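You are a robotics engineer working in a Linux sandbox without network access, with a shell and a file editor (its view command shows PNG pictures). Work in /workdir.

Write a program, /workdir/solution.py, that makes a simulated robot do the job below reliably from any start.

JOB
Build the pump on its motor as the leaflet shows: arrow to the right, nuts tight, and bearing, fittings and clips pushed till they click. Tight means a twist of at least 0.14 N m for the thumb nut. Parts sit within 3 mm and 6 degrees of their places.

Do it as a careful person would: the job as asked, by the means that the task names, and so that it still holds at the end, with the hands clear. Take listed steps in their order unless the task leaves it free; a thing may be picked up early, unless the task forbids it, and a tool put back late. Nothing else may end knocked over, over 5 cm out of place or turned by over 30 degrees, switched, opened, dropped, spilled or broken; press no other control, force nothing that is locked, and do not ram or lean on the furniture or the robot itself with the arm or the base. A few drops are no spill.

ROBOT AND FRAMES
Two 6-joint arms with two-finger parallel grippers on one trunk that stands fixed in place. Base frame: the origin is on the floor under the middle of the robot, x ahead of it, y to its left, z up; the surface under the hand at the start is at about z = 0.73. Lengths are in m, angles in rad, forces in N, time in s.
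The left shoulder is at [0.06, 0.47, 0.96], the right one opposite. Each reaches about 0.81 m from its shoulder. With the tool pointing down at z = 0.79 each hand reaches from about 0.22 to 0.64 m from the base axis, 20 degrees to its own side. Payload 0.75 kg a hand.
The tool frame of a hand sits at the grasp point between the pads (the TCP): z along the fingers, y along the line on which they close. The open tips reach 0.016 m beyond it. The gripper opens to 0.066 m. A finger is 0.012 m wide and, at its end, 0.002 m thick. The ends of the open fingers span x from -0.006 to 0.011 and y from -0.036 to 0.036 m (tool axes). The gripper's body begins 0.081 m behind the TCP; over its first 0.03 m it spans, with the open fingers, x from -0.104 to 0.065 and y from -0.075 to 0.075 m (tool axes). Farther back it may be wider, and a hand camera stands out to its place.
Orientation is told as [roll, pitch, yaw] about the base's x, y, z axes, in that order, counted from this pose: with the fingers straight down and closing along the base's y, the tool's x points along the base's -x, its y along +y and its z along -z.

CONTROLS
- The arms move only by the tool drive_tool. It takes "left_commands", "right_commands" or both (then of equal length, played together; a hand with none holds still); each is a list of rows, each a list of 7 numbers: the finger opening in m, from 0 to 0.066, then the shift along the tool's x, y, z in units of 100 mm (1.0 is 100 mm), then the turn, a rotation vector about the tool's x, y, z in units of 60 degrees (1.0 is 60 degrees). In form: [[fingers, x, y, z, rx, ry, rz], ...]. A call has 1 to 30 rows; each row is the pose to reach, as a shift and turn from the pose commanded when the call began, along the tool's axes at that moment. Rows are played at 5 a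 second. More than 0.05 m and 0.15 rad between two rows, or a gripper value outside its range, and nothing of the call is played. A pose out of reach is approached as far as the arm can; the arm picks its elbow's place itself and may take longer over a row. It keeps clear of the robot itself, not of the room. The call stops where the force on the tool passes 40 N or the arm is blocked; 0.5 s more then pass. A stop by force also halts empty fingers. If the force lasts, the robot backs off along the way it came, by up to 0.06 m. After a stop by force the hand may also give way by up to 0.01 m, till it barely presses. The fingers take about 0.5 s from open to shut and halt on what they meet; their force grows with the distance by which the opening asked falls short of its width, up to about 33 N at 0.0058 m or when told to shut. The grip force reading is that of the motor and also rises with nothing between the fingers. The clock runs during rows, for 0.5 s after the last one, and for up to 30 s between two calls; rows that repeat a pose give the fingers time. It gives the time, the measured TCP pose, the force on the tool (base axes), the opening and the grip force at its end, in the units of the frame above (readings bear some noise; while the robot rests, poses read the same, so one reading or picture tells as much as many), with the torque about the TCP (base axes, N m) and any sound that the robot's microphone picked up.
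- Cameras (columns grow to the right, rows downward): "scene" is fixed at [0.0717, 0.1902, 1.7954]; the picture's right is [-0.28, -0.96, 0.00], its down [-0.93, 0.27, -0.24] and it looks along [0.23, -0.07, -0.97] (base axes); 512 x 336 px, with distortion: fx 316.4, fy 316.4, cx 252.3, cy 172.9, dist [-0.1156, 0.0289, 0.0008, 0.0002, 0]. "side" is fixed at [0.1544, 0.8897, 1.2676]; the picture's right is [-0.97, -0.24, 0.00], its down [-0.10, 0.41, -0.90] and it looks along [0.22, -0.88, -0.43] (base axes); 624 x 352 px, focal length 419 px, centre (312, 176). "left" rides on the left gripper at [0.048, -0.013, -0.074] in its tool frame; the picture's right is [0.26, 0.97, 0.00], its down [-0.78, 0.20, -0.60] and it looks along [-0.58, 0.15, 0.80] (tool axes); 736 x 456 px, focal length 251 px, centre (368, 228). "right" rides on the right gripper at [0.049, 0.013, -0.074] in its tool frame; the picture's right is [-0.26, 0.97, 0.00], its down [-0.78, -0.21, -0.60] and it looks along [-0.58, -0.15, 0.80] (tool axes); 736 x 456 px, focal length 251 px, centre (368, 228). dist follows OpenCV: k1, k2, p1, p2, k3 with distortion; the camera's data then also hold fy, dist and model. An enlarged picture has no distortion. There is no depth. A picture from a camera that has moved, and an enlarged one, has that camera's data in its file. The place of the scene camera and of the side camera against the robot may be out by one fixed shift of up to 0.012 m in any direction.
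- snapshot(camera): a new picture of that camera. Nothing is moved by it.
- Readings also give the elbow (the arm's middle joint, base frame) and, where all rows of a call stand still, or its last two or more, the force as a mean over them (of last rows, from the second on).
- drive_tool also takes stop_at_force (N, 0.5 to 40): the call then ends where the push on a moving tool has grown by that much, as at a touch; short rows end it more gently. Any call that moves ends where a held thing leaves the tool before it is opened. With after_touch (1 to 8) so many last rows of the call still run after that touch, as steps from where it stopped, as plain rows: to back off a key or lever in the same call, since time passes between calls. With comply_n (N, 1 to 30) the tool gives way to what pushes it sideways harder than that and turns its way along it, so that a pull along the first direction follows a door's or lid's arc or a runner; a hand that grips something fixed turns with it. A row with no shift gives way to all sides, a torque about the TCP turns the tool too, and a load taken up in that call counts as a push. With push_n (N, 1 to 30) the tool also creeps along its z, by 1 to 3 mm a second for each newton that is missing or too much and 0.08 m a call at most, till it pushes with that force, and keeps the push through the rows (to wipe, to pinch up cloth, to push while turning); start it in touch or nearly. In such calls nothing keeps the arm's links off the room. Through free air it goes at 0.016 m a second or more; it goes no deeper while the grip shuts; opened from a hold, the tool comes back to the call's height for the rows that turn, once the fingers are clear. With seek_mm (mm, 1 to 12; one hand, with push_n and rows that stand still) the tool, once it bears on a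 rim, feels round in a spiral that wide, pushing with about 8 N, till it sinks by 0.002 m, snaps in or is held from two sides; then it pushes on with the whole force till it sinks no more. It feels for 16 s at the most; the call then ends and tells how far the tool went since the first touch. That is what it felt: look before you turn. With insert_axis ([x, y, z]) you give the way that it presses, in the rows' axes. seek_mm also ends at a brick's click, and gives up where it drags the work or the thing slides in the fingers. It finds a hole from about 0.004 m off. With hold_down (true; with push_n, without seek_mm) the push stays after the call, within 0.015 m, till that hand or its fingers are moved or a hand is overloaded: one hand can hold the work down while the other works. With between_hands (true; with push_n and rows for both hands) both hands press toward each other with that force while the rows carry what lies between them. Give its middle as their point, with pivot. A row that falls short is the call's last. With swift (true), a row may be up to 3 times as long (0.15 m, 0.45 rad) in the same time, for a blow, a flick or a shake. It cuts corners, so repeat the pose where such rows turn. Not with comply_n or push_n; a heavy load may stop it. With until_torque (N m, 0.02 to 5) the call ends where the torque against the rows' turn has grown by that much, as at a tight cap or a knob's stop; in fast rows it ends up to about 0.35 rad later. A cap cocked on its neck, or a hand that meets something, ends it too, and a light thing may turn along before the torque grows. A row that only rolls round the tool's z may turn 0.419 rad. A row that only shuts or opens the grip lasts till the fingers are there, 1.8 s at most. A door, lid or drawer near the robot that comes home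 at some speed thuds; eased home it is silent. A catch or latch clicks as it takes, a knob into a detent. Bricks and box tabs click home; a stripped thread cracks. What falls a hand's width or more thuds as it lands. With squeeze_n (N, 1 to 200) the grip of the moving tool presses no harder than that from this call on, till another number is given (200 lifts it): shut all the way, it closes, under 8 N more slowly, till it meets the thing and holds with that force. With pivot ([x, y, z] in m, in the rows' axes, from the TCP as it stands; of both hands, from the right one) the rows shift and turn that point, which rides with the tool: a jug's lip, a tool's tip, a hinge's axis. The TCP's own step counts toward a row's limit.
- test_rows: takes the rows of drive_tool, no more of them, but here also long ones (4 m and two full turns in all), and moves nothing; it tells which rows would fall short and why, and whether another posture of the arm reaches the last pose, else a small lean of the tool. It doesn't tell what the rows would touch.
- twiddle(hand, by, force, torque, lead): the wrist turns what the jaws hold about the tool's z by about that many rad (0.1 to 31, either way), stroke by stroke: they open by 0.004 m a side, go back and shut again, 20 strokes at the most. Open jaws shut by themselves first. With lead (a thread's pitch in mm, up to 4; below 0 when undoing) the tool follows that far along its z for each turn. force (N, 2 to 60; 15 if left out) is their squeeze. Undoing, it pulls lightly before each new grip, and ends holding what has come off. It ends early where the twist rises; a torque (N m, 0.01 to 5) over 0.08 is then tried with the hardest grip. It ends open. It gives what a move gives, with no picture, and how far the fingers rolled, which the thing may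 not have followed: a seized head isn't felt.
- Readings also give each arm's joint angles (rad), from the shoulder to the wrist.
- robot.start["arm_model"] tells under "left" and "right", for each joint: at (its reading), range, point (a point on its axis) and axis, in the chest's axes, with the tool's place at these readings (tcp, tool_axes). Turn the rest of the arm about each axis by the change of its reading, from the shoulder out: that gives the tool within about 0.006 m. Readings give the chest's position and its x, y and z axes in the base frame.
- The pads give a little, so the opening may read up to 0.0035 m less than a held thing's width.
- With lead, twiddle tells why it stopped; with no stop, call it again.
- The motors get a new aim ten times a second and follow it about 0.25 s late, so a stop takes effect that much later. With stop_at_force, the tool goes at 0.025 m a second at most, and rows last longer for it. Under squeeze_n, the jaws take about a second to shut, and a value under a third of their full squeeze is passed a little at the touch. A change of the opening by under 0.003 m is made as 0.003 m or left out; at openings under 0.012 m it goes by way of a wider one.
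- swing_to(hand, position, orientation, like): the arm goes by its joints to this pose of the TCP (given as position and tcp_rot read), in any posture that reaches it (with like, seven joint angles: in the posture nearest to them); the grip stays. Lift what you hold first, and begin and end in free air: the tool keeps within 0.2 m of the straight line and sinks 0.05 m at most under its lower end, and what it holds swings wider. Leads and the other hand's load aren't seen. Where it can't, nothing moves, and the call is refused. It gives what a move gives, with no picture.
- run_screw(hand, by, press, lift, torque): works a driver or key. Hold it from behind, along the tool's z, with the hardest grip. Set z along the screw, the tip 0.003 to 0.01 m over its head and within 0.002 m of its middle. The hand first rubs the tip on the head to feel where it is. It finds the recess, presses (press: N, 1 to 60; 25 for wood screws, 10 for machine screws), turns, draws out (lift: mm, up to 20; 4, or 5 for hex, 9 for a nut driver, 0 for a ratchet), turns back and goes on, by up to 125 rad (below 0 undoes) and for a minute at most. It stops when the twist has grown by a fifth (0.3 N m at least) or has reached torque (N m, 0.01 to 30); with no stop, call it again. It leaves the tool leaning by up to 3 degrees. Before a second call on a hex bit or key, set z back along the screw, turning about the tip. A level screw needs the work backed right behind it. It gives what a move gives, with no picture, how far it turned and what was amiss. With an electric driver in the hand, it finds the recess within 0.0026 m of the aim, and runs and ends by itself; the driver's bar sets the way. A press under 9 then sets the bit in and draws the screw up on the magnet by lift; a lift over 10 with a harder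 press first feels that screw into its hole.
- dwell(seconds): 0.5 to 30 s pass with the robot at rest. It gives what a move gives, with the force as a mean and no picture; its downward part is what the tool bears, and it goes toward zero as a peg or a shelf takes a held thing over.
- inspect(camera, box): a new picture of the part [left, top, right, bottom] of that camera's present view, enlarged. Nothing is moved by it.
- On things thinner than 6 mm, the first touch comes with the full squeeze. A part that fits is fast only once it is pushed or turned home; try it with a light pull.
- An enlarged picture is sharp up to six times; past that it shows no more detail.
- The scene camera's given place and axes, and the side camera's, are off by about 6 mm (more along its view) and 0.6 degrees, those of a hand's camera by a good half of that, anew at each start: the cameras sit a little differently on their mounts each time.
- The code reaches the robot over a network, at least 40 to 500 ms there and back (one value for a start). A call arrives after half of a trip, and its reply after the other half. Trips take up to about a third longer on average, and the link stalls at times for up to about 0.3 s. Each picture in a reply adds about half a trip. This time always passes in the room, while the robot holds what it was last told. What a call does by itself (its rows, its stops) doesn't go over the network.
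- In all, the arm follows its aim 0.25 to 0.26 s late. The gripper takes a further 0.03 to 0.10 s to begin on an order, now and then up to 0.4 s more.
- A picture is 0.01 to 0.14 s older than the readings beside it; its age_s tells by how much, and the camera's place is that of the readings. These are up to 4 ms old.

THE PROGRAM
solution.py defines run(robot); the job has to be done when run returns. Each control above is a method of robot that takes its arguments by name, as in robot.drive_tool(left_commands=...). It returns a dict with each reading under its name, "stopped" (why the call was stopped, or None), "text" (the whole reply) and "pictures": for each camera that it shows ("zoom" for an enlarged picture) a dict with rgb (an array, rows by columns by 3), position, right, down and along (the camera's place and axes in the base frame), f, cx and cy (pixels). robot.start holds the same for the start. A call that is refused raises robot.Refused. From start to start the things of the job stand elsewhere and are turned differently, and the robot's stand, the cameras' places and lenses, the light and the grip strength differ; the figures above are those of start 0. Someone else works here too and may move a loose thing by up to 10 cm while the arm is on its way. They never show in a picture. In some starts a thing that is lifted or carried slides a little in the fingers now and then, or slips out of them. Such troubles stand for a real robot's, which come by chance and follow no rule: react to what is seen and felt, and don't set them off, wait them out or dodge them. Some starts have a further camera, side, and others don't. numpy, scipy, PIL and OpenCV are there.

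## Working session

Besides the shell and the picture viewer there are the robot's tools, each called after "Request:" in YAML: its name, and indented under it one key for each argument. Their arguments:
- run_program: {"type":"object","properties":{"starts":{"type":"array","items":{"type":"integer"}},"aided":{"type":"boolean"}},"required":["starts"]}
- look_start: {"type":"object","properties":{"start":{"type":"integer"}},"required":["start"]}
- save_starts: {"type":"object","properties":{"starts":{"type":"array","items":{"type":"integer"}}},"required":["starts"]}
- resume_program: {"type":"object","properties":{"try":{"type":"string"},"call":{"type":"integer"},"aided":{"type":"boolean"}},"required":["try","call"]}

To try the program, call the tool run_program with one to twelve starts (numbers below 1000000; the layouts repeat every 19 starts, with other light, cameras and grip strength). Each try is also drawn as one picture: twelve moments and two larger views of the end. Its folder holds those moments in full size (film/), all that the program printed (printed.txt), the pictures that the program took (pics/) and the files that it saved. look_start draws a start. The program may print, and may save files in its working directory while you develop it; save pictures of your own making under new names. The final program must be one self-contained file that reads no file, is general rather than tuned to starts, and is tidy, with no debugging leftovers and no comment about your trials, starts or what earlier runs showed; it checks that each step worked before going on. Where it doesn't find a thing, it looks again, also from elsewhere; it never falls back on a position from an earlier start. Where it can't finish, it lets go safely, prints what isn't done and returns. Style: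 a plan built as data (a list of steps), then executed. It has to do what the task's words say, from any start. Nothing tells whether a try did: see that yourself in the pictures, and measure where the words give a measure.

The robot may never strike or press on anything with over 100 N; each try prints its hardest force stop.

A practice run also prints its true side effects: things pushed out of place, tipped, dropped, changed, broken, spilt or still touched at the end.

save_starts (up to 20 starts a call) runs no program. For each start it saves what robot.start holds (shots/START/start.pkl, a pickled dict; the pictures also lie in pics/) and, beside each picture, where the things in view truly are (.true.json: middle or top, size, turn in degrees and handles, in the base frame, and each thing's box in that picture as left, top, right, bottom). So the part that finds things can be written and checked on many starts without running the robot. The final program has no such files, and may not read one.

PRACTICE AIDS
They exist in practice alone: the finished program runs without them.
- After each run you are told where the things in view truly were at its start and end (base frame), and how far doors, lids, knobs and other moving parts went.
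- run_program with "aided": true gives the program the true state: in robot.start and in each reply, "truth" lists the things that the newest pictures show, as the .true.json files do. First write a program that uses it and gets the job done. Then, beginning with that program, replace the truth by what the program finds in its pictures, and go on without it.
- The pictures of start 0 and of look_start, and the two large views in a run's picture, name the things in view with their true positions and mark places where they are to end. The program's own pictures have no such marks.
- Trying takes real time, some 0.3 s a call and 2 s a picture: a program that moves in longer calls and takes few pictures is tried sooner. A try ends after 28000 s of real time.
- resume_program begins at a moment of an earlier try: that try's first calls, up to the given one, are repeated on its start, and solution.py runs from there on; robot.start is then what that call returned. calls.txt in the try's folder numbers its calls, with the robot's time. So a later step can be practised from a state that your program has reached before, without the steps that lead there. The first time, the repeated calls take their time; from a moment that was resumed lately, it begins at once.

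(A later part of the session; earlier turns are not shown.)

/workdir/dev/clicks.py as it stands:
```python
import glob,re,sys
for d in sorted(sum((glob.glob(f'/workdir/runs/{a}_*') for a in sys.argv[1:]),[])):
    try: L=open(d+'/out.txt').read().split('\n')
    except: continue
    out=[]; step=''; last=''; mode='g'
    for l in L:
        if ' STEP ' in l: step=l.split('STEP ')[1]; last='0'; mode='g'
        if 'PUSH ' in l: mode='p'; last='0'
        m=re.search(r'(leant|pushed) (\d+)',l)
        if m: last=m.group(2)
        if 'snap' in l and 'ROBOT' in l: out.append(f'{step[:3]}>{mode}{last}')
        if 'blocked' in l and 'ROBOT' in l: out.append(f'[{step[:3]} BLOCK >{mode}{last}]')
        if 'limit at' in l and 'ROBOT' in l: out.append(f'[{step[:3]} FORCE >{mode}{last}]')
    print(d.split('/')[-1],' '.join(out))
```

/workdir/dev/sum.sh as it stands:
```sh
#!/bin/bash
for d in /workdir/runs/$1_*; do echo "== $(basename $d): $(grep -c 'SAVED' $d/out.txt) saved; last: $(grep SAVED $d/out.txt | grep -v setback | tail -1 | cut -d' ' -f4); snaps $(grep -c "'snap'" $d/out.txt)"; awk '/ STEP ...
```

Request:
run_program:
  starts: [39,40,41,42,43,44,45,46,47,48,49,50]
  aided: true

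```text
start 39: the program ran to its end; ended at 2282 s after 1354 calls; force stops 0; side effects: none; picture: runs/057_start39/film.png
truly, at the start (base frame, m): bearing housing middle [0.434, 0.031, 0.741], turned -17.0 degrees; pump diaphragm middle [0.464, 0.152, 0.735], turned -12.0 degrees; valve plate middle [0.564, 0.182, 0.736], turned -2.0 degrees; valve cartridge middle [0.392, 0.136, 0.736], turned 79.0 degrees; valve cartridge middle [0.501, -0.02, 0.739], turned -156.0 degrees; valve cartridge middle [0.532, 0.083, 0.739], turned -114.0 degrees; valve cartridge middle [0.285, -0.061, 0.739], turned -119.0 degrees; pump cover middle [0.296, 0.026, 0.745], turned 119.0 degrees; drive bearing middle [0.194, 0.088, 0.737], turned -93.0 degrees; thumb nut middle [0.388, -0.226, 0.737], turned -54.0 degrees; thumb nut middle [0.23, -0.19, 0.737], turned 71.0 degrees; thumb nut middle [0.53, -0.204, 0.737], turned -176.0 degrees; thumb nut middle [0.479, -0.282, 0.737], turned -39.0 degrees; port fitting middle [0.465, 0.268, 0.742], turned 57.0 degrees; port clip middle [0.562, -0.321, 0.737], turned 16.0 degrees; port fitting middle [0.32, -0.326, 0.742], turned 79.0 degrees
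truly, at the end (base frame, m): bearing housing middle [0.41, -0.1, 0.833], turned -1.0 degrees; pump diaphragm middle [0.41, -0.099, 0.842], turned 0.0 degrees; valve plate middle [0.41, -0.099, 0.854], turned 0.0 degrees; valve cartridge middle [0.426, -0.099, 0.861], turned -115.0 degrees; pump cover middle [0.409, -0.101, 0.875], turned -90.0 degrees; drive bearing middle [0.41, -0.1, 0.829], turned 29.0 degrees; thumb nut middle [0.388, -0.078, 0.897], turned -63.0 degrees; thumb nut middle [0.388, -0.122, 0.897], turned 139.0 degrees; thumb nut middle [0.501, 0.063, 0.739], turned -139.0 degrees; thumb nut middle [0.432, -0.078, 0.897], turned 85.0 degrees; port fitting middle [0.465, 0.268, 0.742], turned 57.0 degrees; port clip middle [0.562, -0.321, 0.737], turned 16.0 degrees; port fitting middle [0.32, -0.326, 0.742], turned 79.0 degrees; port clip middle [0.414, -0.462, 0.737], turned 134.0 degrees

start 40: the program ran to its end; ended at 2695 s after 1241 calls; force stops 0; side effects: none; picture: runs/057_start40/film.png
truly, at the start (base frame, m): bearing housing middle [0.539, 0.272, 0.741], turned 15.0 degrees; pump diaphragm middle [0.596, 0.185, 0.735], turned -14.0 degrees; valve plate middle [0.334, 0.124, 0.736], turned 28.0 degrees; valve cartridge middle [0.302, 0.295, 0.739], turned -126.0 degrees; valve cartridge middle [0.383, 0.25, 0.739], turned 74.0 degrees; valve cartridge middle [0.637, 0.387, 0.739], turned 116.0 degrees; valve cartridge middle [0.612, 0.266, 0.739], turned -159.0 degrees; pump cover middle [0.449, -0.28, 0.745], turned 4.0 degrees; drive bearing middle [0.452, 0.323, 0.737], turned 17.0 degrees; thumb nut middle [0.336, 0.019, 0.737], turned 69.0 degrees; thumb nut middle [0.284, 0.038, 0.737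], turned 15.0 degrees; thumb nut middle [0.503, -0.036, 0.737], turned 71.0 degrees; thumb nut middle [0.398, -0.041, 0.737], turned 16.0 degrees; port fitting middle [0.409, 0.529, 0.742], turned 108.0 degrees; port clip middle [0.569, -0.013, 0.737], turned -76.0 degrees; port fitting middle [0.335, -0.13, 0.742], turned 72.0 degrees
truly, at the end (base frame, m): bearing housing middle [0.46, 0.15, 0.833], turned 0.0 degrees; pump diaphragm middle [0.459, 0.151, 0.842], turned 0.0 degrees; valve plate middle [0.46, 0.15, 0.854], turned 90.0 degrees; valve cartridge middle [0.444, 0.151, 0.861], turned 78.0 degrees; valve cartridge middle [0.46, 0.134, 0.862], turned 76.0 degrees; valve cartridge middle [0.46, 0.166, 0.861], turned 108.0 degrees; valve cartridge middle [0.476, 0.15, 0.861], turned 115.0 degrees; pump cover middle [0.461, 0.15, 0.875], turned -90.0 degrees; drive bearing middle [0.46, 0.15, 0.829], turned -163.0 degrees; thumb nut middle [0.438, 0.128, 0.897], turned -112.0 degrees; thumb nut middle [0.438, 0.172, 0.897], turned -120.0 degrees; thumb nut middle [0.482, 0.128, 0.897], turned 179.0 degrees; thumb nut middle [0.482, 0.172, 0.897], turned 171.0 degrees; port fitting middle [0.461, 0.207, 0.874], turned 180.0 degrees; port clip middle [0.461, 0.19, 0.882], turned 90.0 degrees; port fitting middle [0.461, 0.093, 0.874], turned 180.0 degrees

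start 41: the program ran to its end; ended at 2614 s after 1374 calls; force stops 0; side effects: none; picture: runs/057_start41/film.png
truly, at the start (base frame, m): bearing housing middle [0.276, 0.059, 0.741], turned -29.0 degrees; pump diaphragm middle [0.246, 0.406, 0.735], turned 89.0 degrees; valve plate middle [0.252, 0.193, 0.736], turned 110.0 degrees; valve cartridge middle [0.328, 0.303, 0.736], turned -1.0 degrees; valve cartridge middle [0.575, 0.226, 0.739], turned 130.0 degrees; valve cartridge middle [0.454, 0.161, 0.739], turned -148.0 degrees; valve cartridge middle [0.579, 0.324, 0.739], turned 105.0 degrees; pump cover middle [0.401, -0.389, 0.745], turned 2.0 degrees; drive bearing middle [0.365, 0.119, 0.737], turned -46.0 degrees; thumb nut middle [0.274, -0.086, 0.737], turned 96.0 degrees; thumb nut middle [0.281, -0.135, 0.737], turned -159.0 degrees; thumb nut middle [0.439, -0.119, 0.737], turned 174.0 degrees; thumb nut middle [0.491, -0.264, 0.737], turned -3.0 degrees; port fitting middle [0.315, 0.363, 0.742], turned 71.0 degrees; port clip middle [0.499, -0.183, 0.737], turned -5.0 degrees; port fitting middle [0.37, -0.232, 0.742], turned 82.0 degrees
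truly, at the end (base frame, m): bearing housing middle [0.41, 0.001, 0.833], turned 0.0 degrees; pump diaphragm middle [0.411, 0.0, 0.842], turned 180.0 degrees; valve plate middle [0.41, -0.001, 0.854], turned 179.0 degrees; valve cartridge middle [0.395, -0.001, 0.861], turned -11.0 degrees; valve cartridge middle [0.426, 0.0, 0.861], turned 29.0 degrees; valve cartridge middle [0.41, -0.017, 0.861], turned 15.0 degrees; valve cartridge middle [0.41, 0.015, 0.861], turned 97.0 degrees; pump cover middle [0.409, 0.0, 0.875], turned -90.0 degrees; drive bearing middle [0.41, 0.0, 0.829], turned 78.0 degrees; thumb nut middle [0.388, -0.022, 0.897], turned 150.0 degrees; thumb nut middle [0.432, 0.022, 0.897], turned -81.0 degrees; thumb nut middle [0.432, -0.022, 0.897], turned -178.0 degrees; thumb nut middle [0.388, 0.022, 0.897], turned 22.0 degrees; port fitting middle [0.41, 0.057, 0.874], turned 180.0 degrees; port clip middle [0.41, 0.04, 0.882], turned -90.0 degrees; port fitting middle [0.409, -0.057, 0.874], turned 0.0 degrees

start 42: the program ran to its end; ended at 2866 s after 1793 calls; force stops 0; side effects: none; picture: runs/057_start42/film.png
truly, at the start (base frame, m): bearing housing middle [0.342, -0.119, 0.741], turned 2.0 degrees; pump diaphragm middle [0.64, 0.094, 0.735], turned 116.0 degrees; valve plate middle [0.312, 0.301, 0.736], turned -9.0 degrees; valve cartridge middle [0.329, 0.112, 0.739], turned 136.0 degrees; valve cartridge middle [0.441, 0.159, 0.739], turned -33.0 degrees; valve cartridge middle [0.429, 0.127, 0.739], turned 125.0 degrees; valve cartridge middle [0.524, 0.309, 0.739], turned -94.0 degrees; pump cover middle [0.354, -0.006, 0.745], turned 90.0 degrees; drive bearing middle [0.419, 0.035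, 0.737], turned 3.0 degrees; thumb nut middle [0.555, -0.115, 0.737], turned -78.0 degrees; thumb nut middle [0.474, -0.257, 0.737], turned -101.0 degrees; thumb nut middle [0.468, -0.112, 0.737], turned -173.0 degrees; thumb nut middle [0.6, -0.127, 0.737], turned -61.0 degrees; port fitting middle [0.385, 0.41, 0.742], turned 109.0 degrees; port clip middle [0.534, -0.193, 0.737], turned 86.0 degrees; port fitting middle [0.42, -0.183, 0.742], turned 120.0 degrees
truly, at the end (base frame, m): bearing housing middle [0.511, 0.001, 0.833], turned -90.0 degrees; pump diaphragm middle [0.51, 0.001, 0.842], turned -180.0 degrees; valve plate middle [0.51, 0.001, 0.854], turned -180.0 degrees; valve cartridge middle [0.526, 0.001, 0.861], turned 75.0 degrees; valve cartridge middle [0.509, 0.016, 0.862], turned -88.0 degrees; valve cartridge middle [0.51, -0.015, 0.861], turned 140.0 degrees; pump cover middle [0.51, 0.0, 0.875], turned -90.0 degrees; drive bearing middle [0.51, 0.0, 0.829], turned 62.0 degrees; thumb nut middle [0.488, -0.022, 0.897], turned -15.0 degrees; thumb nut middle [0.532, -0.022, 0.897], turned -164.0 degrees; thumb nut middle [0.488, 0.022, 0.897], turned 118.0 degrees; thumb nut middle [0.532, 0.022, 0.897], turned -48.0 degrees; port fitting middle [0.51, 0.057, 0.874], turned 180.0 degrees; port clip middle [0.51, 0.04, 0.882], turned -90.0 degrees; port fitting middle [0.51, -0.057, 0.874], turned 0.0 degrees; port clip middle [0.51, -0.04, 0.882], turned 90.0 degrees

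start 43: the program ran to its end; ended at 3224 s after 1446 calls; force stops 0; side effects: none; picture: runs/057_start43/film.png
truly, at the start (base frame, m): bearing housing middle [0.285, 0.38, 0.741], turned -14.0 degrees; pump diaphragm middle [0.314, 0.044, 0.735], turned 166.0 degrees; valve plate middle [0.607, 0.133, 0.736], turned -86.0 degrees; valve cartridge middle [0.468, 0.347, 0.739], turned 52.0 degrees; valve cartridge middle [0.497, 0.143, 0.739], turned -22.0 degrees; valve cartridge middle [0.343, 0.212, 0.739], turned -1.0 degrees; valve cartridge middle [0.428, 0.421, 0.739], turned 10.0 degrees; pump cover middle [0.561, 0.048, 0.745], turned -13.0 degrees; drive bearing middle [0.289, 0.119, 0.737], turned 114.0 degrees; thumb nut middle [0.287, -0.124, 0.737], turned -166.0 degrees; thumb nut middle [0.292, -0.32, 0.737], turned 64.0 degrees; thumb nut middle [0.339, -0.136, 0.737], turned -6.0 degrees; thumb nut middle [0.294, -0.17, 0.737], turned 174.0 degrees; port fitting middle [0.415, 0.349, 0.742], turned 95.0 degrees; port clip middle [0.39, -0.25, 0.737], turned -134.0 degrees; port fitting middle [0.39, -0.323, 0.742], turned 70.0 degrees
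truly, at the end (base frame, m): bearing housing middle [0.46, -0.05, 0.833], turned -1.0 degrees; pump diaphragm middle [0.459, -0.05, 0.842], turned 180.0 degrees; valve plate middle [0.46, -0.05, 0.854], turned -180.0 degrees; valve cartridge middle [0.476, -0.05, 0.861], turned 110.0 degrees; valve cartridge middle [0.46, -0.034, 0.861], turned 92.0 degrees; valve cartridge middle [0.444, -0.05, 0.861], turned -92.0 degrees; valve cartridge middle [0.46, -0.066, 0.861], turned -19.0 degrees; pump cover middle [0.461, -0.05, 0.875], turned -90.0 degrees; drive bearing middle [0.46, -0.05, 0.829], turned -117.0 degrees; thumb nut middle [0.438, -0.072, 0.897], turned -124.0 degrees; thumb nut middle [0.482, -0.072, 0.897], turned 45.0 degrees; thumb nut middle [0.482, -0.028, 0.897], turned 49.0 degrees; thumb nut middle [0.438, -0.028, 0.897], turned -41.0 degrees; port fitting middle [0.461, 0.007, 0.874], turned 180.0 degrees; port clip middle [0.461, -0.01, 0.882], turned -90.0 degrees; port fitting middle [0.46, -0.107, 0.874], turned 0.0 degrees

start 44: the program crashed; ended at 514 s after 308 calls; force stops 1, the hardest at 40 N; side effects: none; picture: runs/057_start44/film.png
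truly, at the start (base frame, m): bearing housing middle [0.336, -0.113, 0.741], turned 159.0 degrees; pump diaphragm middle [0.345, 0.049, 0.735], turned 90.0 degrees; valve plate middle [0.483, 0.112, 0.736], turned -68.0 degrees; valve cartridge middle [0.662, 0.193, 0.739], turned -158.0 degrees; valve cartridge middle [0.609, 0.107, 0.739], turned 55.0 degrees; valve cartridge middle [0.591, -0.036, 0.739], turned 107.0 degrees; valve cartridge middle [0.257, 0.039, 0.739], turned -29.0 degrees; pump cover middle [0.573, -0.305, 0.745], turned -123.0 degrees; drive bearing middle [0.268, 0.162, 0.737], turned 43.0 degrees; thumb nut middle [0.355, -0.246, 0.737], turned 124.0 degrees; thumb nut middle [0.393, -0.192, 0.737], turned 102.0 degrees; thumb nut middle [0.541, -0.207, 0.737], turned -91.0 degrees; thumb nut middle [0.5, -0.241, 0.737], turned -64.0 degrees; port fitting middle [0.378, 0.364, 0.742], turned 94.0 degrees; port clip middle [0.503, -0.296, 0.737], turned -88.0 degrees; port fitting middle [0.338, -0.345, 0.742], turned 82.0 degrees
truly, at the end (base frame, m): bearing housing middle [0.461, -0.05, 0.833], turned -90.0 degrees; pump diaphragm middle [0.46, -0.049, 0.888], turned 90.0 degrees; valve plate middle [0.483, 0.112, 0.736], turned -68.0 degrees; valve cartridge middle [0.662, 0.193, 0.739], turned -158.0 degrees; valve cartridge middle [0.609, 0.107, 0.739], turned 55.0 degrees; valve cartridge middle [0.591, -0.036, 0.739], turned 107.0 degrees; valve cartridge middle [0.257, 0.039, 0.739], turned -29.0 degrees; pump cover middle [0.573, -0.305, 0.745], turned -123.0 degrees; drive bearing middle [0.46, -0.05, 0.829], turned 175.0 degrees; thumb nut middle [0.355, -0.246, 0.737], turned 124.0 degrees; thumb nut middle [0.393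, -0.192, 0.737], turned 102.0 degrees; thumb nut middle [0.541, -0.207, 0.737], turned -91.0 degrees; thumb nut middle [0.5, -0.241, 0.737], turned -64.0 degrees; port fitting middle [0.378, 0.364, 0.742], turned 94.0 degrees; port clip middle [0.503, -0.296, 0.737], turned -88.0 degrees; port fitting middle [0.338, -0.345, 0.742], turned 82.0 degrees
Traceback (most recent call last):
  File "solution.py", line 2548, in run
    w=begin(robot); do(w,PLAN,10); w.persist(w.stand_down,patience=3); zoom(w,'end')
                                   ~~~~~~~~~^^^^^^^^^^^^^^^^^^^^^^^^^
  File "solution.py", line 1972, in persist
    raise Setback(str(trouble))
<run_path>.Setback: the diaphragm can't be put down

start 45: the program ran to its end; ended at 2929 s after 1324 calls; force stops 0; side effects: none; picture: runs/057_start45/film.png
truly, at the start (base frame, m): bearing housing middle [0.449, 0.073, 0.741], turned -39.0 degrees; pump diaphragm middle [0.542, -0.221, 0.735], turned 122.0 degrees; valve plate middle [0.568, -0.038, 0.736], turned -142.0 degrees; valve cartridge middle [0.36, 0.033, 0.739], turned 147.0 degrees; valve cartridge middle [0.307, -0.159, 0.739], turned 118.0 degrees; valve cartridge middle [0.24, 0.167, 0.739], turned 9.0 degrees; valve cartridge middle [0.517, 0.224, 0.739], turned -78.0 degrees; pump cover middle [0.285, -0.491, 0.745], turned -159.0 degrees; drive bearing middle [0.276, 0.047, 0.737], turned -91.0 degrees; thumb nut middle [0.246, -0.218, 0.737], turned -112.0 degrees; thumb nut middle [0.279, -0.321, 0.737], turned -130.0 degrees; thumb nut middle [0.303, -0.214, 0.737], turned 7.0 degrees; thumb nut middle [0.451, -0.249, 0.737], turned 8.0 degrees; port fitting middle [0.256, 0.226, 0.742], turned 89.0 degrees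; port clip middle [0.381, -0.203, 0.737], turned 133.0 degrees; port fitting middle [0.338, -0.338, 0.742], turned 88.0 degrees
truly, at the end (base frame, m): bearing housing middle [0.41, -0.1, 0.833], turned 0.0 degrees; pump diaphragm middle [0.41, -0.101, 0.842], turned 180.0 degrees; valve plate middle [0.41, -0.101, 0.854], turned -90.0 degrees; valve cartridge middle [0.426, -0.101, 0.861], turned -158.0 degrees; valve cartridge middle [0.41, -0.085, 0.861], turned 8.0 degrees; valve cartridge middle [0.41, -0.117, 0.861], turned -83.0 degrees; valve cartridge middle [0.394, -0.101, 0.861], turned 138.0 degrees; pump cover middle [0.411, -0.1, 0.875], turned -90.0 degrees; drive bearing middle [0.41, -0.1, 0.829], turned 40.0 degrees; thumb nut middle [0.388, -0.078, 0.897], turned 5.0 degrees; thumb nut middle [0.432, -0.122, 0.897], turned -70.0 degrees; thumb nut middle [0.388, -0.122, 0.897], turned 109.0 degrees; thumb nut middle [0.432, -0.078, 0.897], turned 95.0 degrees; port fitting middle [0.411, -0.042, 0.874], turned 180.0 degrees; port clip middle [0.411, -0.06, 0.882], turned 89.0 degrees; port fitting middle [0.411, -0.157, 0.874], turned 0.0 degrees

start 46: the program ran to its end; ended at 2289 s after 1302 calls; force stops 0; side effects: none; picture: runs/057_start46/film.png
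truly, at the start (base frame, m): bearing housing middle [0.502, 0.211, 0.741], turned -85.0 degrees; pump diaphragm middle [0.601, 0.399, 0.735], turned 150.0 degrees; valve plate middle [0.463, 0.605, 0.736], turned -119.0 degrees; valve cartridge middle [0.229, 0.205, 0.739], turned -25.0 degrees; valve cartridge middle [0.324, 0.195, 0.739], turned -153.0 degrees; valve cartridge middle [0.226, 0.069, 0.739], turned -95.0 degrees; valve cartridge middle [0.383, 0.206, 0.739], turned 11.0 degrees; pump cover middle [0.518, -0.034, 0.745], turned 111.0 degrees; drive bearing middle [0.292, 0.145, 0.737], turned -131.0 degrees; thumb nut middle [0.245, -0.001, 0.737], turned -39.0 degrees; thumb nut middle [0.32, 0.02, 0.737], turned 64.0 degrees; thumb nut middle [0.505, 0.035, 0.737], turned 164.0 degrees; thumb nut middle [0.438, -0.012, 0.737], turned 136.0 degrees; port fitting middle [0.434, 0.5, 0.742], turned 73.0 degrees; port clip middle [0.345, -0.115, 0.737], turned 164.0 degrees; port fitting middle [0.404, -0.213, 0.742], turned 53.0 degrees
truly, at the end (base frame, m): bearing housing middle [0.41, 0.101, 0.833], turned -180.0 degrees; pump diaphragm middle [0.41, 0.101, 0.842], turned 90.0 degrees; valve plate middle [0.411, 0.1, 0.854], turned 90.0 degrees; valve cartridge middle [0.395, 0.1, 0.861], turned 48.0 degrees; valve cartridge middle [0.411, 0.116, 0.861], turned -53.0 degrees; valve cartridge middle [0.427, 0.1, 0.861], turned -41.0 degrees; valve cartridge middle [0.411, 0.084, 0.861], turned 149.0 degrees; pump cover middle [0.411, 0.1, 0.875], turned -90.0 degrees; drive bearing middle [0.41, 0.1, 0.829], turned 177.0 degrees; thumb nut middle [0.388, 0.078, 0.897], turned -134.0 degrees; thumb nut middle [0.432, 0.122, 0.897], turned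 -144.0 degrees; thumb nut middle [0.388, 0.122, 0.897], turned -173.0 degrees; thumb nut middle [0.432, 0.078, 0.897], turned 140.0 degrees; port fitting middle [0.411, 0.043, 0.874], turned 0.0 degrees; port clip middle [0.411, 0.06, 0.882], turned 90.0 degrees; port fitting middle [0.41, 0.157, 0.874], turned -180.0 degrees

start 47: the program ran to its end; ended at 975 s after 712 calls; force stops 0; side effects: none; picture: runs/057_start47/film.png
truly, at the start (base frame, m): bearing housing middle [0.221, 0.098, 0.741], turned -17.0 degrees; pump diaphragm middle [0.228, 0.446, 0.735], turned 13.0 degrees; valve plate middle [0.432, 0.555, 0.736], turned 174.0 degrees; valve cartridge middle [0.266, 0.203, 0.739], turned -81.0 degrees; valve cartridge middle [0.605, 0.031, 0.739], turned 162.0 degrees; valve cartridge middle [0.515, 0.425, 0.739], turned -116.0 degrees; valve cartridge middle [0.607, 0.197, 0.739], turned -50.0 degrees; pump cover middle [0.496, 0.277, 0.745], turned -149.0 degrees; drive bearing middle [0.413, 0.249, 0.737], turned -43.0 degrees; thumb nut middle [0.455, 0.008, 0.737], turned 9.0 degrees; thumb nut middle [0.301, -0.059, 0.737], turned 158.0 degrees; thumb nut middle [0.358, 0.004, 0.737], turned -80.0 degrees; thumb nut middle [0.372, -0.13, 0.737], turned -168.0 degrees; port fitting middle [0.449, 0.408, 0.742], turned 55.0 degrees; port clip middle [0.538, -0.061, 0.737], turned -86.0 degrees; port fitting middle [0.328, -0.199, 0.742], turned 102.0 degrees
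truly, at the end (base frame, m): bearing housing middle [0.409, 0.101, 0.833], turned 90.0 degrees; pump diaphragm middle [0.41, 0.1, 0.842], turned 180.0 degrees; valve plate middle [0.409, 0.101, 0.854], turned 90.0 degrees; valve cartridge middle [0.409, 0.085, 0.861], turned 69.0 degrees; valve cartridge middle [0.393, 0.101, 0.861], turned 130.0 degrees; valve cartridge middle [0.409, 0.117, 0.861], turned -169.0 degrees; valve cartridge middle [0.425, 0.101, 0.861], turned -122.0 degrees; pump cover middle [0.517, 0.199, 0.759], turned 98.0 degrees; drive bearing middle [0.41, 0.1, 0.829], turned -30.0 degrees; thumb nut middle [0.455, 0.008, 0.737], turned 9.0 degrees; thumb nut middle [0.301, -0.059, 0.737], turned 158.0 degrees; thumb nut middle [0.358, 0.004, 0.737], turned -80.0 degrees; thumb nut middle [0.372, -0.13, 0.737], turned -168.0 degrees; port fitting middle [0.449, 0.408, 0.742], turned 55.0 degrees; port clip middle [0.538, -0.061, 0.737], turned -86.0 degrees; port fitting middle [0.328, -0.199, 0.742], turned 102.0 degrees

start 48: the program ran to its end; ended at 2379 s after 1256 calls; force stops 0; side effects: none; picture: runs/057_start48/film.png
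truly, at the start (base frame, m): bearing housing middle [0.274, -0.134, 0.741], turned 130.0 degrees; pump diaphragm middle [0.229, 0.002, 0.735], turned 109.0 degrees; valve plate middle [0.252, 0.141, 0.736], turned -171.0 degrees; valve cartridge middle [0.332, -0.036, 0.739], turned 115.0 degrees; valve cartridge middle [0.372, 0.173, 0.748], turned -128.0 degrees; valve cartridge middle [0.325, 0.248, 0.739], turned -153.0 degrees; valve cartridge middle [0.437, 0.018, 0.739], turned -16.0 degrees; pump cover middle [0.249, -0.469, 0.745], turned 113.0 degrees; drive bearing middle [0.35, 0.051, 0.737], turned -155.0 degrees; thumb nut middle [0.326, -0.25, 0.737], turned 81.0 degrees; thumb nut middle [0.357, -0.198, 0.737], turned -82.0 degrees; thumb nut middle [0.525, -0.197, 0.737], turned 83.0 degrees; thumb nut middle [0.281, -0.27, 0.737], turned 79.0 degrees; port fitting middle [0.488, 0.339, 0.742], turned 125.0 degrees; port clip middle [0.344, -0.341, 0.737], turned -20.0 degrees; port fitting middle [0.337, -0.412, 0.742], turned 80.0 degrees
truly, at the end (base frame, m): bearing housing middle [0.41, -0.1, 0.833], turned 90.0 degrees; pump diaphragm middle [0.409, -0.101, 0.842], turned -90.0 degrees; valve plate middle [0.41, -0.1, 0.854], turned -89.0 degrees; valve cartridge middle [0.426, -0.1, 0.862], turned -160.0 degrees; valve cartridge middle [0.409, -0.117, 0.861], turned -172.0 degrees; valve cartridge middle [0.41, -0.085, 0.861], turned -24.0 degrees; pump cover middle [0.411, -0.099, 0.875], turned -90.0 degrees; drive bearing middle [0.41, -0.1, 0.829], turned -38.0 degrees; thumb nut middle [0.388, -0.078, 0.897], turned 163.0 degrees; thumb nut middle [0.388, -0.122, 0.897], turned 13.0 degrees; thumb nut middle [0.432, -0.078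, 0.897], turned -143.0 degrees; thumb nut middle [0.432, -0.122, 0.897], turned 132.0 degrees; port fitting middle [0.41, -0.042, 0.874], turned -180.0 degrees; port clip middle [0.411, -0.139, 0.882], turned -87.0 degrees; port fitting middle [0.411, -0.156, 0.874], turned 0.0 degrees; port clip middle [0.41, -0.059, 0.882], turned -89.0 degrees

start 49: the program ran to its end; ended at 2411 s after 1304 calls; force stops 0; side effects: none; picture: runs/057_start49/film.png
truly, at the start (base frame, m): bearing housing middle [0.502, -0.243, 0.741], turned -98.0 degrees; pump diaphragm middle [0.245, 0.284, 0.735], turned -115.0 degrees; valve plate middle [0.531, 0.155, 0.736], turned -127.0 degrees; valve cartridge middle [0.414, 0.291, 0.739], turned -50.0 degrees; valve cartridge middle [0.244, 0.218, 0.739], turned -176.0 degrees; valve cartridge middle [0.213, -0.066, 0.739], turned 131.0 degrees; valve cartridge middle [0.506, 0.046, 0.739], turned -27.0 degrees; pump cover middle [0.54, -0.055, 0.745], turned -114.0 degrees; drive bearing middle [0.323, 0.014, 0.737], turned 126.0 degrees; thumb nut middle [0.321, -0.216, 0.737], turned -83.0 degrees; thumb nut middle [0.351, -0.258, 0.737], turned -178.0 degrees; thumb nut middle [0.322, -0.1, 0.737], turned 110.0 degrees; thumb nut middle [0.502, -0.322, 0.737], turned 14.0 degrees; port fitting middle [0.473, 0.34, 0.742], turned 53.0 degrees; port clip middle [0.409, -0.324, 0.737], turned 87.0 degrees; port fitting middle [0.263, -0.386, 0.742], turned 78.0 degrees
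truly, at the end (base frame, m): bearing housing middle [0.41, -0.099, 0.833], turned 0.0 degrees; pump diaphragm middle [0.409, -0.099, 0.842], turned -90.0 degrees; valve plate middle [0.409, -0.1, 0.854], turned 90.0 degrees; valve cartridge middle [0.409, -0.116, 0.862], turned -66.0 degrees; valve cartridge middle [0.393, -0.1, 0.862], turned -90.0 degrees; valve cartridge middle [0.425, -0.1, 0.861], turned 61.0 degrees; valve cartridge middle [0.409, -0.084, 0.861], turned -63.0 degrees; pump cover middle [0.41, -0.1, 0.875], turned -90.0 degrees; drive bearing middle [0.41, -0.1, 0.829], turned -125.0 degrees; thumb nut middle [0.388, -0.122, 0.897], turned 14.0 degrees; thumb nut middle [0.388, -0.078, 0.897], turned -73.0 degrees; thumb nut middle [0.432, -0.122, 0.897], turned -94.0 degrees; thumb nut middle [0.432, -0.078, 0.897], turned 125.0 degrees; port fitting middle [0.41, -0.043, 0.874], turned 180.0 degrees; port clip middle [0.41, -0.06, 0.882], turned 90.0 degrees; port fitting middle [0.41, -0.157, 0.874], turned 0.0 degrees

start 50: the program ran to its end; ended at 2347 s after 1264 calls; force stops 0; side effects: none; picture: runs/057_start50/film.png
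truly, at the start (base frame, m): bearing housing middle [0.333, 0.129, 0.741], turned 177.0 degrees; pump diaphragm middle [0.654, 0.439, 0.735], turned 61.0 degrees; valve plate middle [0.33, 0.612, 0.736], turned 161.0 degrees; valve cartridge middle [0.374, 0.346, 0.736], turned -31.0 degrees; valve cartridge middle [0.475, 0.292, 0.739], turned 48.0 degrees; valve cartridge middle [0.359, 0.194, 0.739], turned 121.0 degrees; valve cartridge middle [0.555, 0.097, 0.739], turned 148.0 degrees; pump cover middle [0.514, 0.022, 0.745], turned 42.0 degrees; drive bearing middle [0.306, 0.251, 0.737], turned 70.0 degrees; thumb nut middle [0.297, -0.047, 0.737], turned 63.0 degrees; thumb nut middle [0.273, 0.072, 0.737], turned 15.0 degrees; thumb nut middle [0.373, 0.027, 0.737], turned 51.0 degrees; thumb nut middle [0.459, -0.093, 0.737], turned 175.0 degrees; port fitting middle [0.435, 0.587, 0.742], turned 127.0 degrees; port clip middle [0.4, -0.06, 0.737], turned -172.0 degrees; port fitting middle [0.324, -0.11, 0.742], turned 92.0 degrees
truly, at the end (base frame, m): bearing housing middle [0.461, 0.15, 0.833], turned 180.0 degrees; pump diaphragm middle [0.46, 0.15, 0.842], turned 90.0 degrees; valve plate middle [0.461, 0.15, 0.854], turned -180.0 degrees; valve cartridge middle [0.46, 0.134, 0.861], turned -175.0 degrees; valve cartridge middle [0.476, 0.151, 0.861], turned -17.0 degrees; valve cartridge middle [0.461, 0.166, 0.861], turned 91.0 degrees; valve cartridge middle [0.444, 0.15, 0.861], turned 148.0 degrees; pump cover middle [0.46, 0.15, 0.875], turned -91.0 degrees; drive bearing middle [0.46, 0.15, 0.829], turned 89.0 degrees; thumb nut middle [0.482, 0.172, 0.897], turned -112.0 degrees; thumb nut middle [0.438, 0.172, 0.897], turned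 -97.0 degrees; thumb nut middle [0.438, 0.128, 0.897], turned -136.0 degrees; thumb nut middle [0.482, 0.128, 0.897], turned -75.0 degrees; port fitting middle [0.459, 0.093, 0.874], turned -1.0 degrees; port clip middle [0.46, 0.19, 0.882], turned -91.0 degrees; port fitting middle [0.46, 0.207, 0.874], turned -1.0 degrees
```

```bash
cd /workdir && dev/sum.sh 057 2>&1 | grep -v EXTRA | cut -c1-190 | head -150; python3 dev/clicks.py 057
```

```text
== 057_start39: 24 saved; last: thumb_nut_3; snaps 1
 <bearing > [130 226s] SETBACK the bearing isn't where it was
 <thumb nut 1> [678 1167s] ROBOT drive_tool None [('heard', 'thud')]
 <thumb nut 1> [700 1201s] SETBACK the thumb nut 1 isn't seen in its place
 <thumb nut 1> [708 1268s] SETBACK the thumb nut isn't where it was
 <thumb nut 2> [838 1531s] ROBOT drive_tool stopped in row 11 (right hand): the held thing left the tool; the commanded pose is now the measured one [('heard', 'thud')]
 <thumb nut 2> [838 1531s] SETBACK the right arm was stopped on its way
 <thumb nut 4> [1149 2068s] SETBACK the thumb nut isn't where it was
 <thumb nut 4> [1215 2145s] SETBACK no thumb nut can be found
 <thumb nut 4> [1285 2229s] SETBACK no thumb nut can be found
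 <thumb nut 4> [1351 2308s] SETBACK no thumb nut can be found
 <thumb nut 4> [1352 2308s] FAILED no thumb nut can be found
== 057_start40: 26 saved; last: clip_2; snaps 5
 <bearing > [122 240s] SETBACK the bearing has been moved
== 057_start41: 26 saved; last: clip_2; snaps 5
 <thumb nut 3> [795 1459s] SETBACK the thumb nut isn't where it was
== 057_start42: 26 saved; last: clip_2; snaps 6
 <bearing > [139 236s] ROBOT drive_tool None [('heard', 'pop')]
 <cover > [502 840s] ROBOT drive_tool stopped in row 7 (right hand): the held thing left the tool; the commanded pose is now the measured one []
 <cover > [502 840s] SETBACK the cover isn't in the fingers
 <thumb nut 4> [1357 2187s] ROBOT drive_tool stopped in row 4 (right hand): the held thing left the tool; the commanded pose is now the measured one []
== 057_start43: 26 saved; last: clip_2; snaps 5
 <diaphragm > [241 439s] ROBOT drive_tool stopped in row 3 (right hand): the held thing left the tool; the commanded pose is now the measured one []
 <cover > [516 1015s] SETBACK the cover has been moved
== 057_start44: 22 saved; last: bearing_housing; snaps 1
 <diaphragm > [246 389s] SETBACK the diaphragm can't be made out in the fingers
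 <diaphragm > [261 412s] SETBACK the diaphragm can't be made out in the fingers
 <diaphragm > [263 414s] SETBACK the diaphragm can't be put down
 <diaphragm > [268 426s] SETBACK the diaphragm can't be made out in the fingers
 <diaphragm > [269 427s] SETBACK the diaphragm can't be put down
 <diaphragm > [274 440s] SETBACK the diaphragm can't be made out in the fingers
 <diaphragm > [275 441s] SETBACK the diaphragm can't be put down
 <diaphragm > [280 453s] SETBACK the diaphragm can't be made out in the fingers
 <diaphragm > [281 454s] SETBACK the diaphragm can't be put down
 <diaphragm > [293 476s] ROBOT drive_tool stopped in row 16 (right hand): the force on the tool passed its limit at 40 N (the readings are from after the stop); the commanded pose i
 <diaphragm > [293 476s] SETBACK the diaphragm can't be held over its place
 <diaphragm > [295 478s] SETBACK the diaphragm can't be put down
 <diaphragm > [297 479s] SETBACK the diaphragm can't be put down
 <diaphragm > [298 479s] SETBACK the diaphragm can't be put down
 <diaphragm > [300 481s] SETBACK the diaphragm can't be put down
 <diaphragm > [302 482s] SETBACK the diaphragm can't be put down
 <diaphragm > [303 483s] SETBACK the diaphragm can't be put down
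 <diaphragm > [305 484s] FAILED the diaphragm can't be put down
 <diaphragm > [305 484s] SETBACK the diaphragm can't be put down
 <diaphragm > [306 485s] SETBACK the diaphragm can't be put down
 <diaphragm > [307 485s] SETBACK the diaphragm can't be put down
== 057_start45: 29 saved; last: clip_2; snaps 5
 <bearing housing > [160 292s] ROBOT drive_tool stopped in row 6 (right hand): the held thing left the tool; the commanded pose is now the measured one []
 <bearing housing > [160 292s] SETBACK the bearing housing isn't in the fingers
 <valve plate > [249 425s] ROBOT drive_tool stopped in row 8 (left hand): the held thing left the tool; the commanded pose is now the measured one [('heard', 'thud')]
 <valve plate > [249 425s] SETBACK the left arm was stopped on its way
 <thumb nut 3> [765 1528s] ROBOT drive_tool stopped in row 6 (right hand): the held thing left the tool; the commanded pose is now the measured one []
 <thumb nut 3> [765 1528s] SETBACK the thumb nut isn't in the fingers
 <thumb nut 3> [795 1568s] ROBOT drive_tool stopped in row 6 (right hand): the held thing left the tool; the commanded pose is now the measured one []
 <thumb nut 3> [795 1568s] SETBACK the right arm was stopped on its way
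== 057_start46: 27 saved; last: clip_2; snaps 5
 <cartridge 1 > [251 383s] SETBACK the cartridge isn't where it was
 <clip 2 > [1264 2205s] SETBACK the fingers don't get round the clip
== 057_start47: 17 saved; last: cartridge_3; snaps 1
 <cartridge 4 > [393 657s] SETBACK the fingers don't get round the cartridge
 <cover > [467 783s] ROBOT drive_tool stopped in row 19 (left hand): the held thing left the tool; the commanded pose is now the measured one [('heard', 'thud')]
 <cover > [467 783s] SETBACK the left arm was stopped on its way
 <cover > [561 886s] SETBACK no cover can be found
 <cover > [634 973s] SETBACK no cover can be found
 <cover > [709 1067s] SETBACK no cover can be found
 <cover > [710 1068s] FAILED no cover can be found
== 057_start48: 26 saved; last: clip_2; snaps 5
 <diaphragm > [215 356s] SETBACK the diaphragm can't be made out in the fingers
 <thumb nut 1> [927 1763s] ROBOT drive_tool stopped in row 3 (right hand): the held thing left the tool; the commanded pose is now the measured one []
== 057_start49: 26 saved; last: clip_2; snaps 5
 <bearing > [122 203s] SETBACK the bearing has been moved
== 057_start50: 26 saved; last: clip_2; snaps 5
 <cover > [460 819s] SETBACK the fingers don't get round the cover
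 <thumb nut 4> [1058 2152s] ROBOT drive_tool stopped in row 3 (left hand): the held thing left the tool; the commanded pose is now the measured one []
057_start39 bea>g20
057_start40 bea>g7 fit>g16 fit>g16 cli>g7 cli>g16
057_start41 bea>g16 fit>g12 fit>g16 cli>g7 cli>g12
057_start42 bea>g20 thu>g0 fit>g16 fit>g20 cli>p12 cli>g12
057_start43 bea>g16 fit>g20 fit>g20 cli>g16 cli>g7
057_start44 bea>p12 [dia FORCE >g0]
057_start45 bea>g7 fit>g16 fit>g12 cli>g12 cli>g7
057_start46 bea>g16 fit>g24 fit>g20 cli>g12 cli>g7
057_start47 bea>g7
057_start48 bea>g16 fit>g16 fit>g20 cli>p12 cli>g7
057_start49 bea>p16 fit>g12 fit>g12 cli>g12 cli>g12
057_start50 bea>g20 fit>g12 fit>g16 cli>g16 cli>g12
```

```bash
cd /workdir && show(){ awk -v a=$2 -v b=$3 '{n=substr($1,2)+0} n>=a&&n<=b' runs/$1/out.txt | grep -v "${4:-\] sight\|\] load\|\] scan\|\] patch\|zoom}" | cut -c1-${W:-190} | sed 's/  */ /g'; }; declare -f show > dev/show.sh; show 057_start42 116 150; grep -n "snap" runs/057_start42/out.txt | cut -c1-150
```

```text
[116 199s] miss [14. -1.17 20.61]
[118 201s] miss [-0.75 -0.04 -0.66]
[119 202s] grip 0.0277
[121 205s] held [ 0.32 0.08 -0.56 0.08 -0. -0.06] [-0.42 0.04 -1.23 0.04 -0.02 -0.04]
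[123 213s] J [ 0.7 -0.9 87.1 -0.2 0.2 0. ] F [-0. -1. -1.] [([0.511, 0.0, 0.916], 69.0, 0)]
[125 217s] J [ 0.5 0. 15.4 -0. -0.1 -0. ] F [ 1. -1. -0.] [([0.51, 0.001, 0.844], 69.0, 0)]
[127 220s] J [-0.2 -0.4 7.4 -0.2 0.2 0. ] F [ 2. -2. -2.] [([0.51, 0.0, 0.836], 69.0, 0)]
[129 222s] J [-0. -0.2 2.1 -0.4 0. 0. ] F [ 1. -2. -3.] [([0.51, 0.0, 0.831], 68.0, 0)]
[130 224s] leant 7
[131 225s] J [ 0.1 -0.2 1.8 -0.4 0.1 0. ] F [ 2. -3. 5.] []
[132 227s] leant 12
[133 228s] J [ 0.2 -0.3 1.8 -0.3 -0.2 -0. ] F [ 1. -2. 6.] []
[134 229s] leant 16
[135 230s] J [ 0.1 -0.1 1.9 -0.5 -0.3 -0. ] F [ 2. -2. 8.] []
[136 232s] leant 20
[137 233s] J [ 0.1 0.8 2.1 -0.1 0.1 -0. ] F [ 3. -2. 5.] []
[138 235s] ROBOT drive_tool None [('heard', 'snap')]
[138 235s] leant 24
[139 236s] ROBOT drive_tool None [('heard', 'pop')]
[142 239s] CHECK bearing [ 0.19 -0.31 1.74 -0.34 -0.37 0. ]
[143 240s] SAVED bearing call 143 clock None
[143 240s] STEP bearing housing
[143 240s] LEG bearing housing right 38 True 0.7 [ 347.58 -117. 741.14] 0.0
229:[138 235s]    ROBOT drive_tool None [('heard', 'snap')]
896:[773 1234s]    ROBOT drive_tool None [('heard', 'snap')]
1427:[1560 2661s]    ROBOT drive_tool None [('heard', 'snap')]
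1521:[1627 2804s]    ROBOT drive_tool None [('heard', 'snap')]
1617:[1710 2965s]    ROBOT drive_tool None [('heard', 'snap')]
1706:[1786 3083s]    ROBOT drive_tool None [('heard', 'snap')]
```

```bash
cd /workdir && source dev/show.sh; show 057_start44 222 300 "\] scan\|\] patch\|zoom\|SAVED"
```

```text
[223 358s] sight 146 s=0.92 z=0.7 n=748 [342.15 51.57 730.52]
[223 358s] miss [-2.35 1.4 -1.03]
[225 359s] sight 147 s=0.91 z=0.4 n=754 [342.56 51.12 729.81]
[225 359s] miss [0.77 2.04 0.84]
[227 361s] sight 148 s=0.92 z=1.0 n=768 [342.7 51.25 730.92]
[227 361s] miss [-0.59 1.48 -0.49]
[228 361s] grip 0.0565
[230 364s] load 149 s=0.90 z=0.8 n=761 [ 3.3 0.03 20.87]
[230 364s] held [-0.09 -1.46 -0.42 0.54 0.22 -0.08] [-0.66 0.03 -0.92 0.33 0.44 -0.26]
[232 370s] load 150 s=0.92 z=0.1 n=697 [ 3.3 0.04 20.86]
[232 370s] sight 151 s=0.75 z=0.9 n=310 [457.73 -47.24 731.41]
[232 370s] J [-0. 0.6 73.6 0. -0. 0.2] F [-2. -1. -0.] [([0.46, -0.05, 0.916], 90.0, 0)]
[234 372s] load 152 s=0.91 z=0.1 n=734 [ 3.31 0.03 20.86]
[234 372s] sight 153 s=0.74 z=0.9 n=277 [459.04 -46.39 732.68]
[234 372s] J [-0.1 0.7 60.6 0. 0.1 0.1] F [-0. -0. -1.] [([0.46, -0.05, 0.902], 90.0, 0)]
[236 375s] load 154 s=0.90 z=6.3 n=741 [ 2.68 0.63 17.38]
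[236 375s] sight 155 s=0.70 z=1.1 n=276 [458.76 -46.55 732.78]
[236 375s] J [-0.1 -0.4 53. -0.8 -3.7 -0.5] F [2. 2. 0.] [([0.461, -0.049, 0.895], 89.0, 4)]
[238 378s] load 156 s=0.88 z=8.4 n=751 [ 2.86 1.49 15.83]
[238 378s] sight 157 s=0.71 z=0.9 n=255 [458.32 -47.33 731.97]
[238 378s] J [ 0.3 -0.7 50. -7.2 -4.8 -1.3] F [ 0. 0. -0.] [([0.46, -0.05, 0.892], 88.0, 9)]
[240 381s] load 158 s=0.88 z=4.0 n=771 [ 2.06 1.63 16.17]
[240 381s] sight 159 s=0.69 z=0.7 n=240 [458.54 -46.33 732.71]
[240 381s] J [ 0.3 0.1 58.1 -5.5 -1.1 0.4] F [ 1. -0. -1.] [([0.46, -0.05, 0.9], 90.0, 6)]
[242 384s] load 160 s=0.88 z=0.3 n=760 [ 2. 1.63 16.25]
[242 384s] sight 161 s=0.73 z=1.4 n=286 [457.51 -47.09 732.67]
[242 384s] J [-1.6 -1.1 59.7 -0.4 0.1 -0.2] F [ 2. 2. -0.] [([0.462, -0.048, 0.901], 90.0, 1)]
[244 386s] load 162 s=0.87 z=0.3 n=779 [ 2. 1.64 16.23]
[244 386s] sight 163 s=0.73 z=1.2 n=254 [458.78 -47.45 732.25]
[244 386s] J [-0.4 0.6 60.1 0.1 0.2 0.2] F [2. 2. 0.] [([0.46, -0.05, 0.902], 90.0, 0)]
[246 389s] load 164 s=0.32 z=4.2 n=768 [ 2.72 1.44 17.51]
[246 389s] load 165 s=0.33 z=2.5 n=754 [ 2.9 1.72 18.55]
[246 389s] SETBACK the diaphragm can't be made out in the fingers
[251 395s] load 167 s=0.09 z=3.6 n=718 [ 1.89 1.21 13.46]
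[251 395s] load 168 s=0.43 z=7.4 n=643 [ 2.54 5.84 34.55]
[251 395s] sight 169 s=0.80 z=1.1 n=219 [458.05 -45.04 732.66]
[251 395s] J [ -0.1 -1.5 53.9 -26.2 0.8 0.2] F [1. 3. 0.] [([0.46, -0.049, 0.888], 90.0, 13)]
[253 399s] load 170 s=0.37 z=4.4 n=721 [ 2.33 6.52 38.24]
[253 399s] load 171 s=0.76 z=4.0 n=679 [-4.42 6.52 43.01]
[253 399s] sight 172 s=0.74 z=1.3 n=113 [457.97 -46.03 732.83]
[253 399s] J [ -0.6 -1.8 47.7 -15. 0.1 0.7] F [ 1. 2. -0.] [([0.46, -0.049, 0.888], 90.0, 13)]
[255 402s] load 173 s=0.28 z=5.4 n=749 [-10.44 7.5 45.72]
[255 402s] load 174 s=0.81 z=5.0 n=721 [-14.79 6.74 49.33]
[255 402s] sight 175 s=0.67 z=1.6 n=110 [457.77 -47.53 732.26]
[255 402s] J [ -0. -2.7 49.8 -15.2 -1.1 0.6] F [ 1. 2. -0.] [([0.46, -0.049, 0.888], 90.0, 13)]
[257 405s] load 176 s=0.20 z=3.0 n=753 [-17.92 5.53 48.61]
[257 405s] load 177 s=0.85 z=7.0 n=684 [-25.81 6.1 52.54]
[257 405s] sight 178 s=0.75 z=0.8 n=148 [458.19 -46.93 732.23]
[257 405s] J [ 0.1 -3.6 50.1 -14.5 -1.4 0.6] F [-1. 1. -1.] [([0.46, -0.049, 0.888], 90.0, 13)]
[259 408s] load 179 s=0.21 z=2.0 n=748 [-28.39 6.4 51.36]
[259 408s] load 180 s=0.83 z=7.8 n=673 [-35.51 7.15 52.08]
[259 408s] sight 181 s=0.71 z=1.3 n=211 [458.18 -48.07 731.96]
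[259 408s] J [ 0.3 -4.6 49.5 -14. -1.7 0.5] F [ 0. -0. -1.] [([0.46, -0.049, 0.888], 90.0, 13)]
[261 412s] load 182 s=0.19 z=2.8 n=735 [-36.9 5.18 51.54]
[261 412s] load 183 s=0.33 z=3.7 n=685 [-38.26 5.08 46.55]
[261 412s] SETBACK the diaphragm can't be made out in the fingers
[263 414s] SETBACK the diaphragm can't be put down
[268 426s] load 186 s=0.10 z=1.4 n=686 [-34.98 7.91 53.33]
[268 426s] load 187 s=0.15 z=2.5 n=659 [-48.51 10.02 43.87]
[268 426s] SETBACK the diaphragm can't be made out in the fingers
[269 427s] SETBACK the diaphragm can't be put down
[274 440s] load 190 s=0.15 z=2.9 n=677 [-30.36 6.08 56.61]
[274 440s] load 191 s=0.33 z=4.2 n=644 [-52.03 10.67 47.28]
[274 440s] SETBACK the diaphragm can't be made out in the fingers
[275 441s] SETBACK the diaphragm can't be put down
[280 453s] load 194 s=0.14 z=1.2 n=665 [-35.26 7.92 52.39]
[280 453s] load 195 s=0.18 z=3.2 n=610 [-35.78 13.32 52.57]
[280 453s] SETBACK the diaphragm can't be made out in the fingers
[281 454s] SETBACK the diaphragm can't be put down
[286 467s] load 198 s=0.15 z=3.0 n=675 [-30.46 5.8 56.12]
[286 467s] load 199 s=0.48 z=3.5 n=657 [-50.44 6.79 44.4 ]
[286 467s] sight 200 s=0.71 z=1.9 n=249 [458.25 -48.19 731.92]
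[286 467s] J [ 2.3 -10.8 55.1 -15.2 -2.2 1. ] F [ 0. 1. -0.] [([0.46, -0.049, 0.888], 90.0, 13)]
[288 470s] load 201 s=0.20 z=2.4 n=639 [-47.47 7.24 46.84]
[288 470s] load 202 s=0.80 z=7.2 n=600 [-69.55 5.94 34.43]
[288 470s] sight 203 s=0.69 z=1.0 n=265 [457.77 -46.25 732.84]
[288 470s] J [ 0.6 -6.5 49.9 -13.2 -1.7 0.5] F [-1. -1. 1.] [([0.46, -0.049, 0.888], 90.0, 13)]
[290 472s] load 204 s=0.23 z=3.7 n=615 [-69.29 9.37 30.29]
[290 472s] load 205 s=0.53 z=2.6 n=606 [-79.93 6.26 14.3 ]
[290 472s] sight 206 s=0.72 z=1.6 n=311 [457.46 -47.2 731.6 ]
[290 472s] J [ 1. -15.1 53.8 -14.1 -1.7 0.7] F [ 0. 0. -1.] [([0.46, -0.049, 0.888], 90.0, 13)]
[292 474s] load 207 s=0.23 z=1.9 n=566 [-79.91 6.77 6.92]
[292 474s] load 208 s=0.62 z=3.8 n=195 [-77.92 7.98 -25.83]
[292 474s] sight 209 s=0.53 z=1.4 n=343 [458.15 -48.03 731.33]
[292 474s] J [ 5.8 -33.1 49.7 -28. -2.6 -3.1] F [-0. -1. 0.] [([0.46, -0.049, 0.888], 90.0, 13)]
[293 476s] ROBOT drive_tool stopped in row 16 (right hand): the force on the tool passed its limit at 40 N (the readings are from after the stop); the commanded pose is now the measured o
[293 476s] STOP stopped in row 16 (right hand): the force on the tool passed its limit at 40 N (the readings are from after the stop); the commanded pose is now the measured one [ 1.06 1
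[293 476s] SETBACK the diaphragm can't be held over its place
[295 478s] SETBACK the diaphragm can't be put down
[297 479s] SETBACK the diaphragm can't be put down
[298 479s] SETBACK the diaphragm can't be put down
[300 481s] SETBACK the diaphragm can't be put down
```

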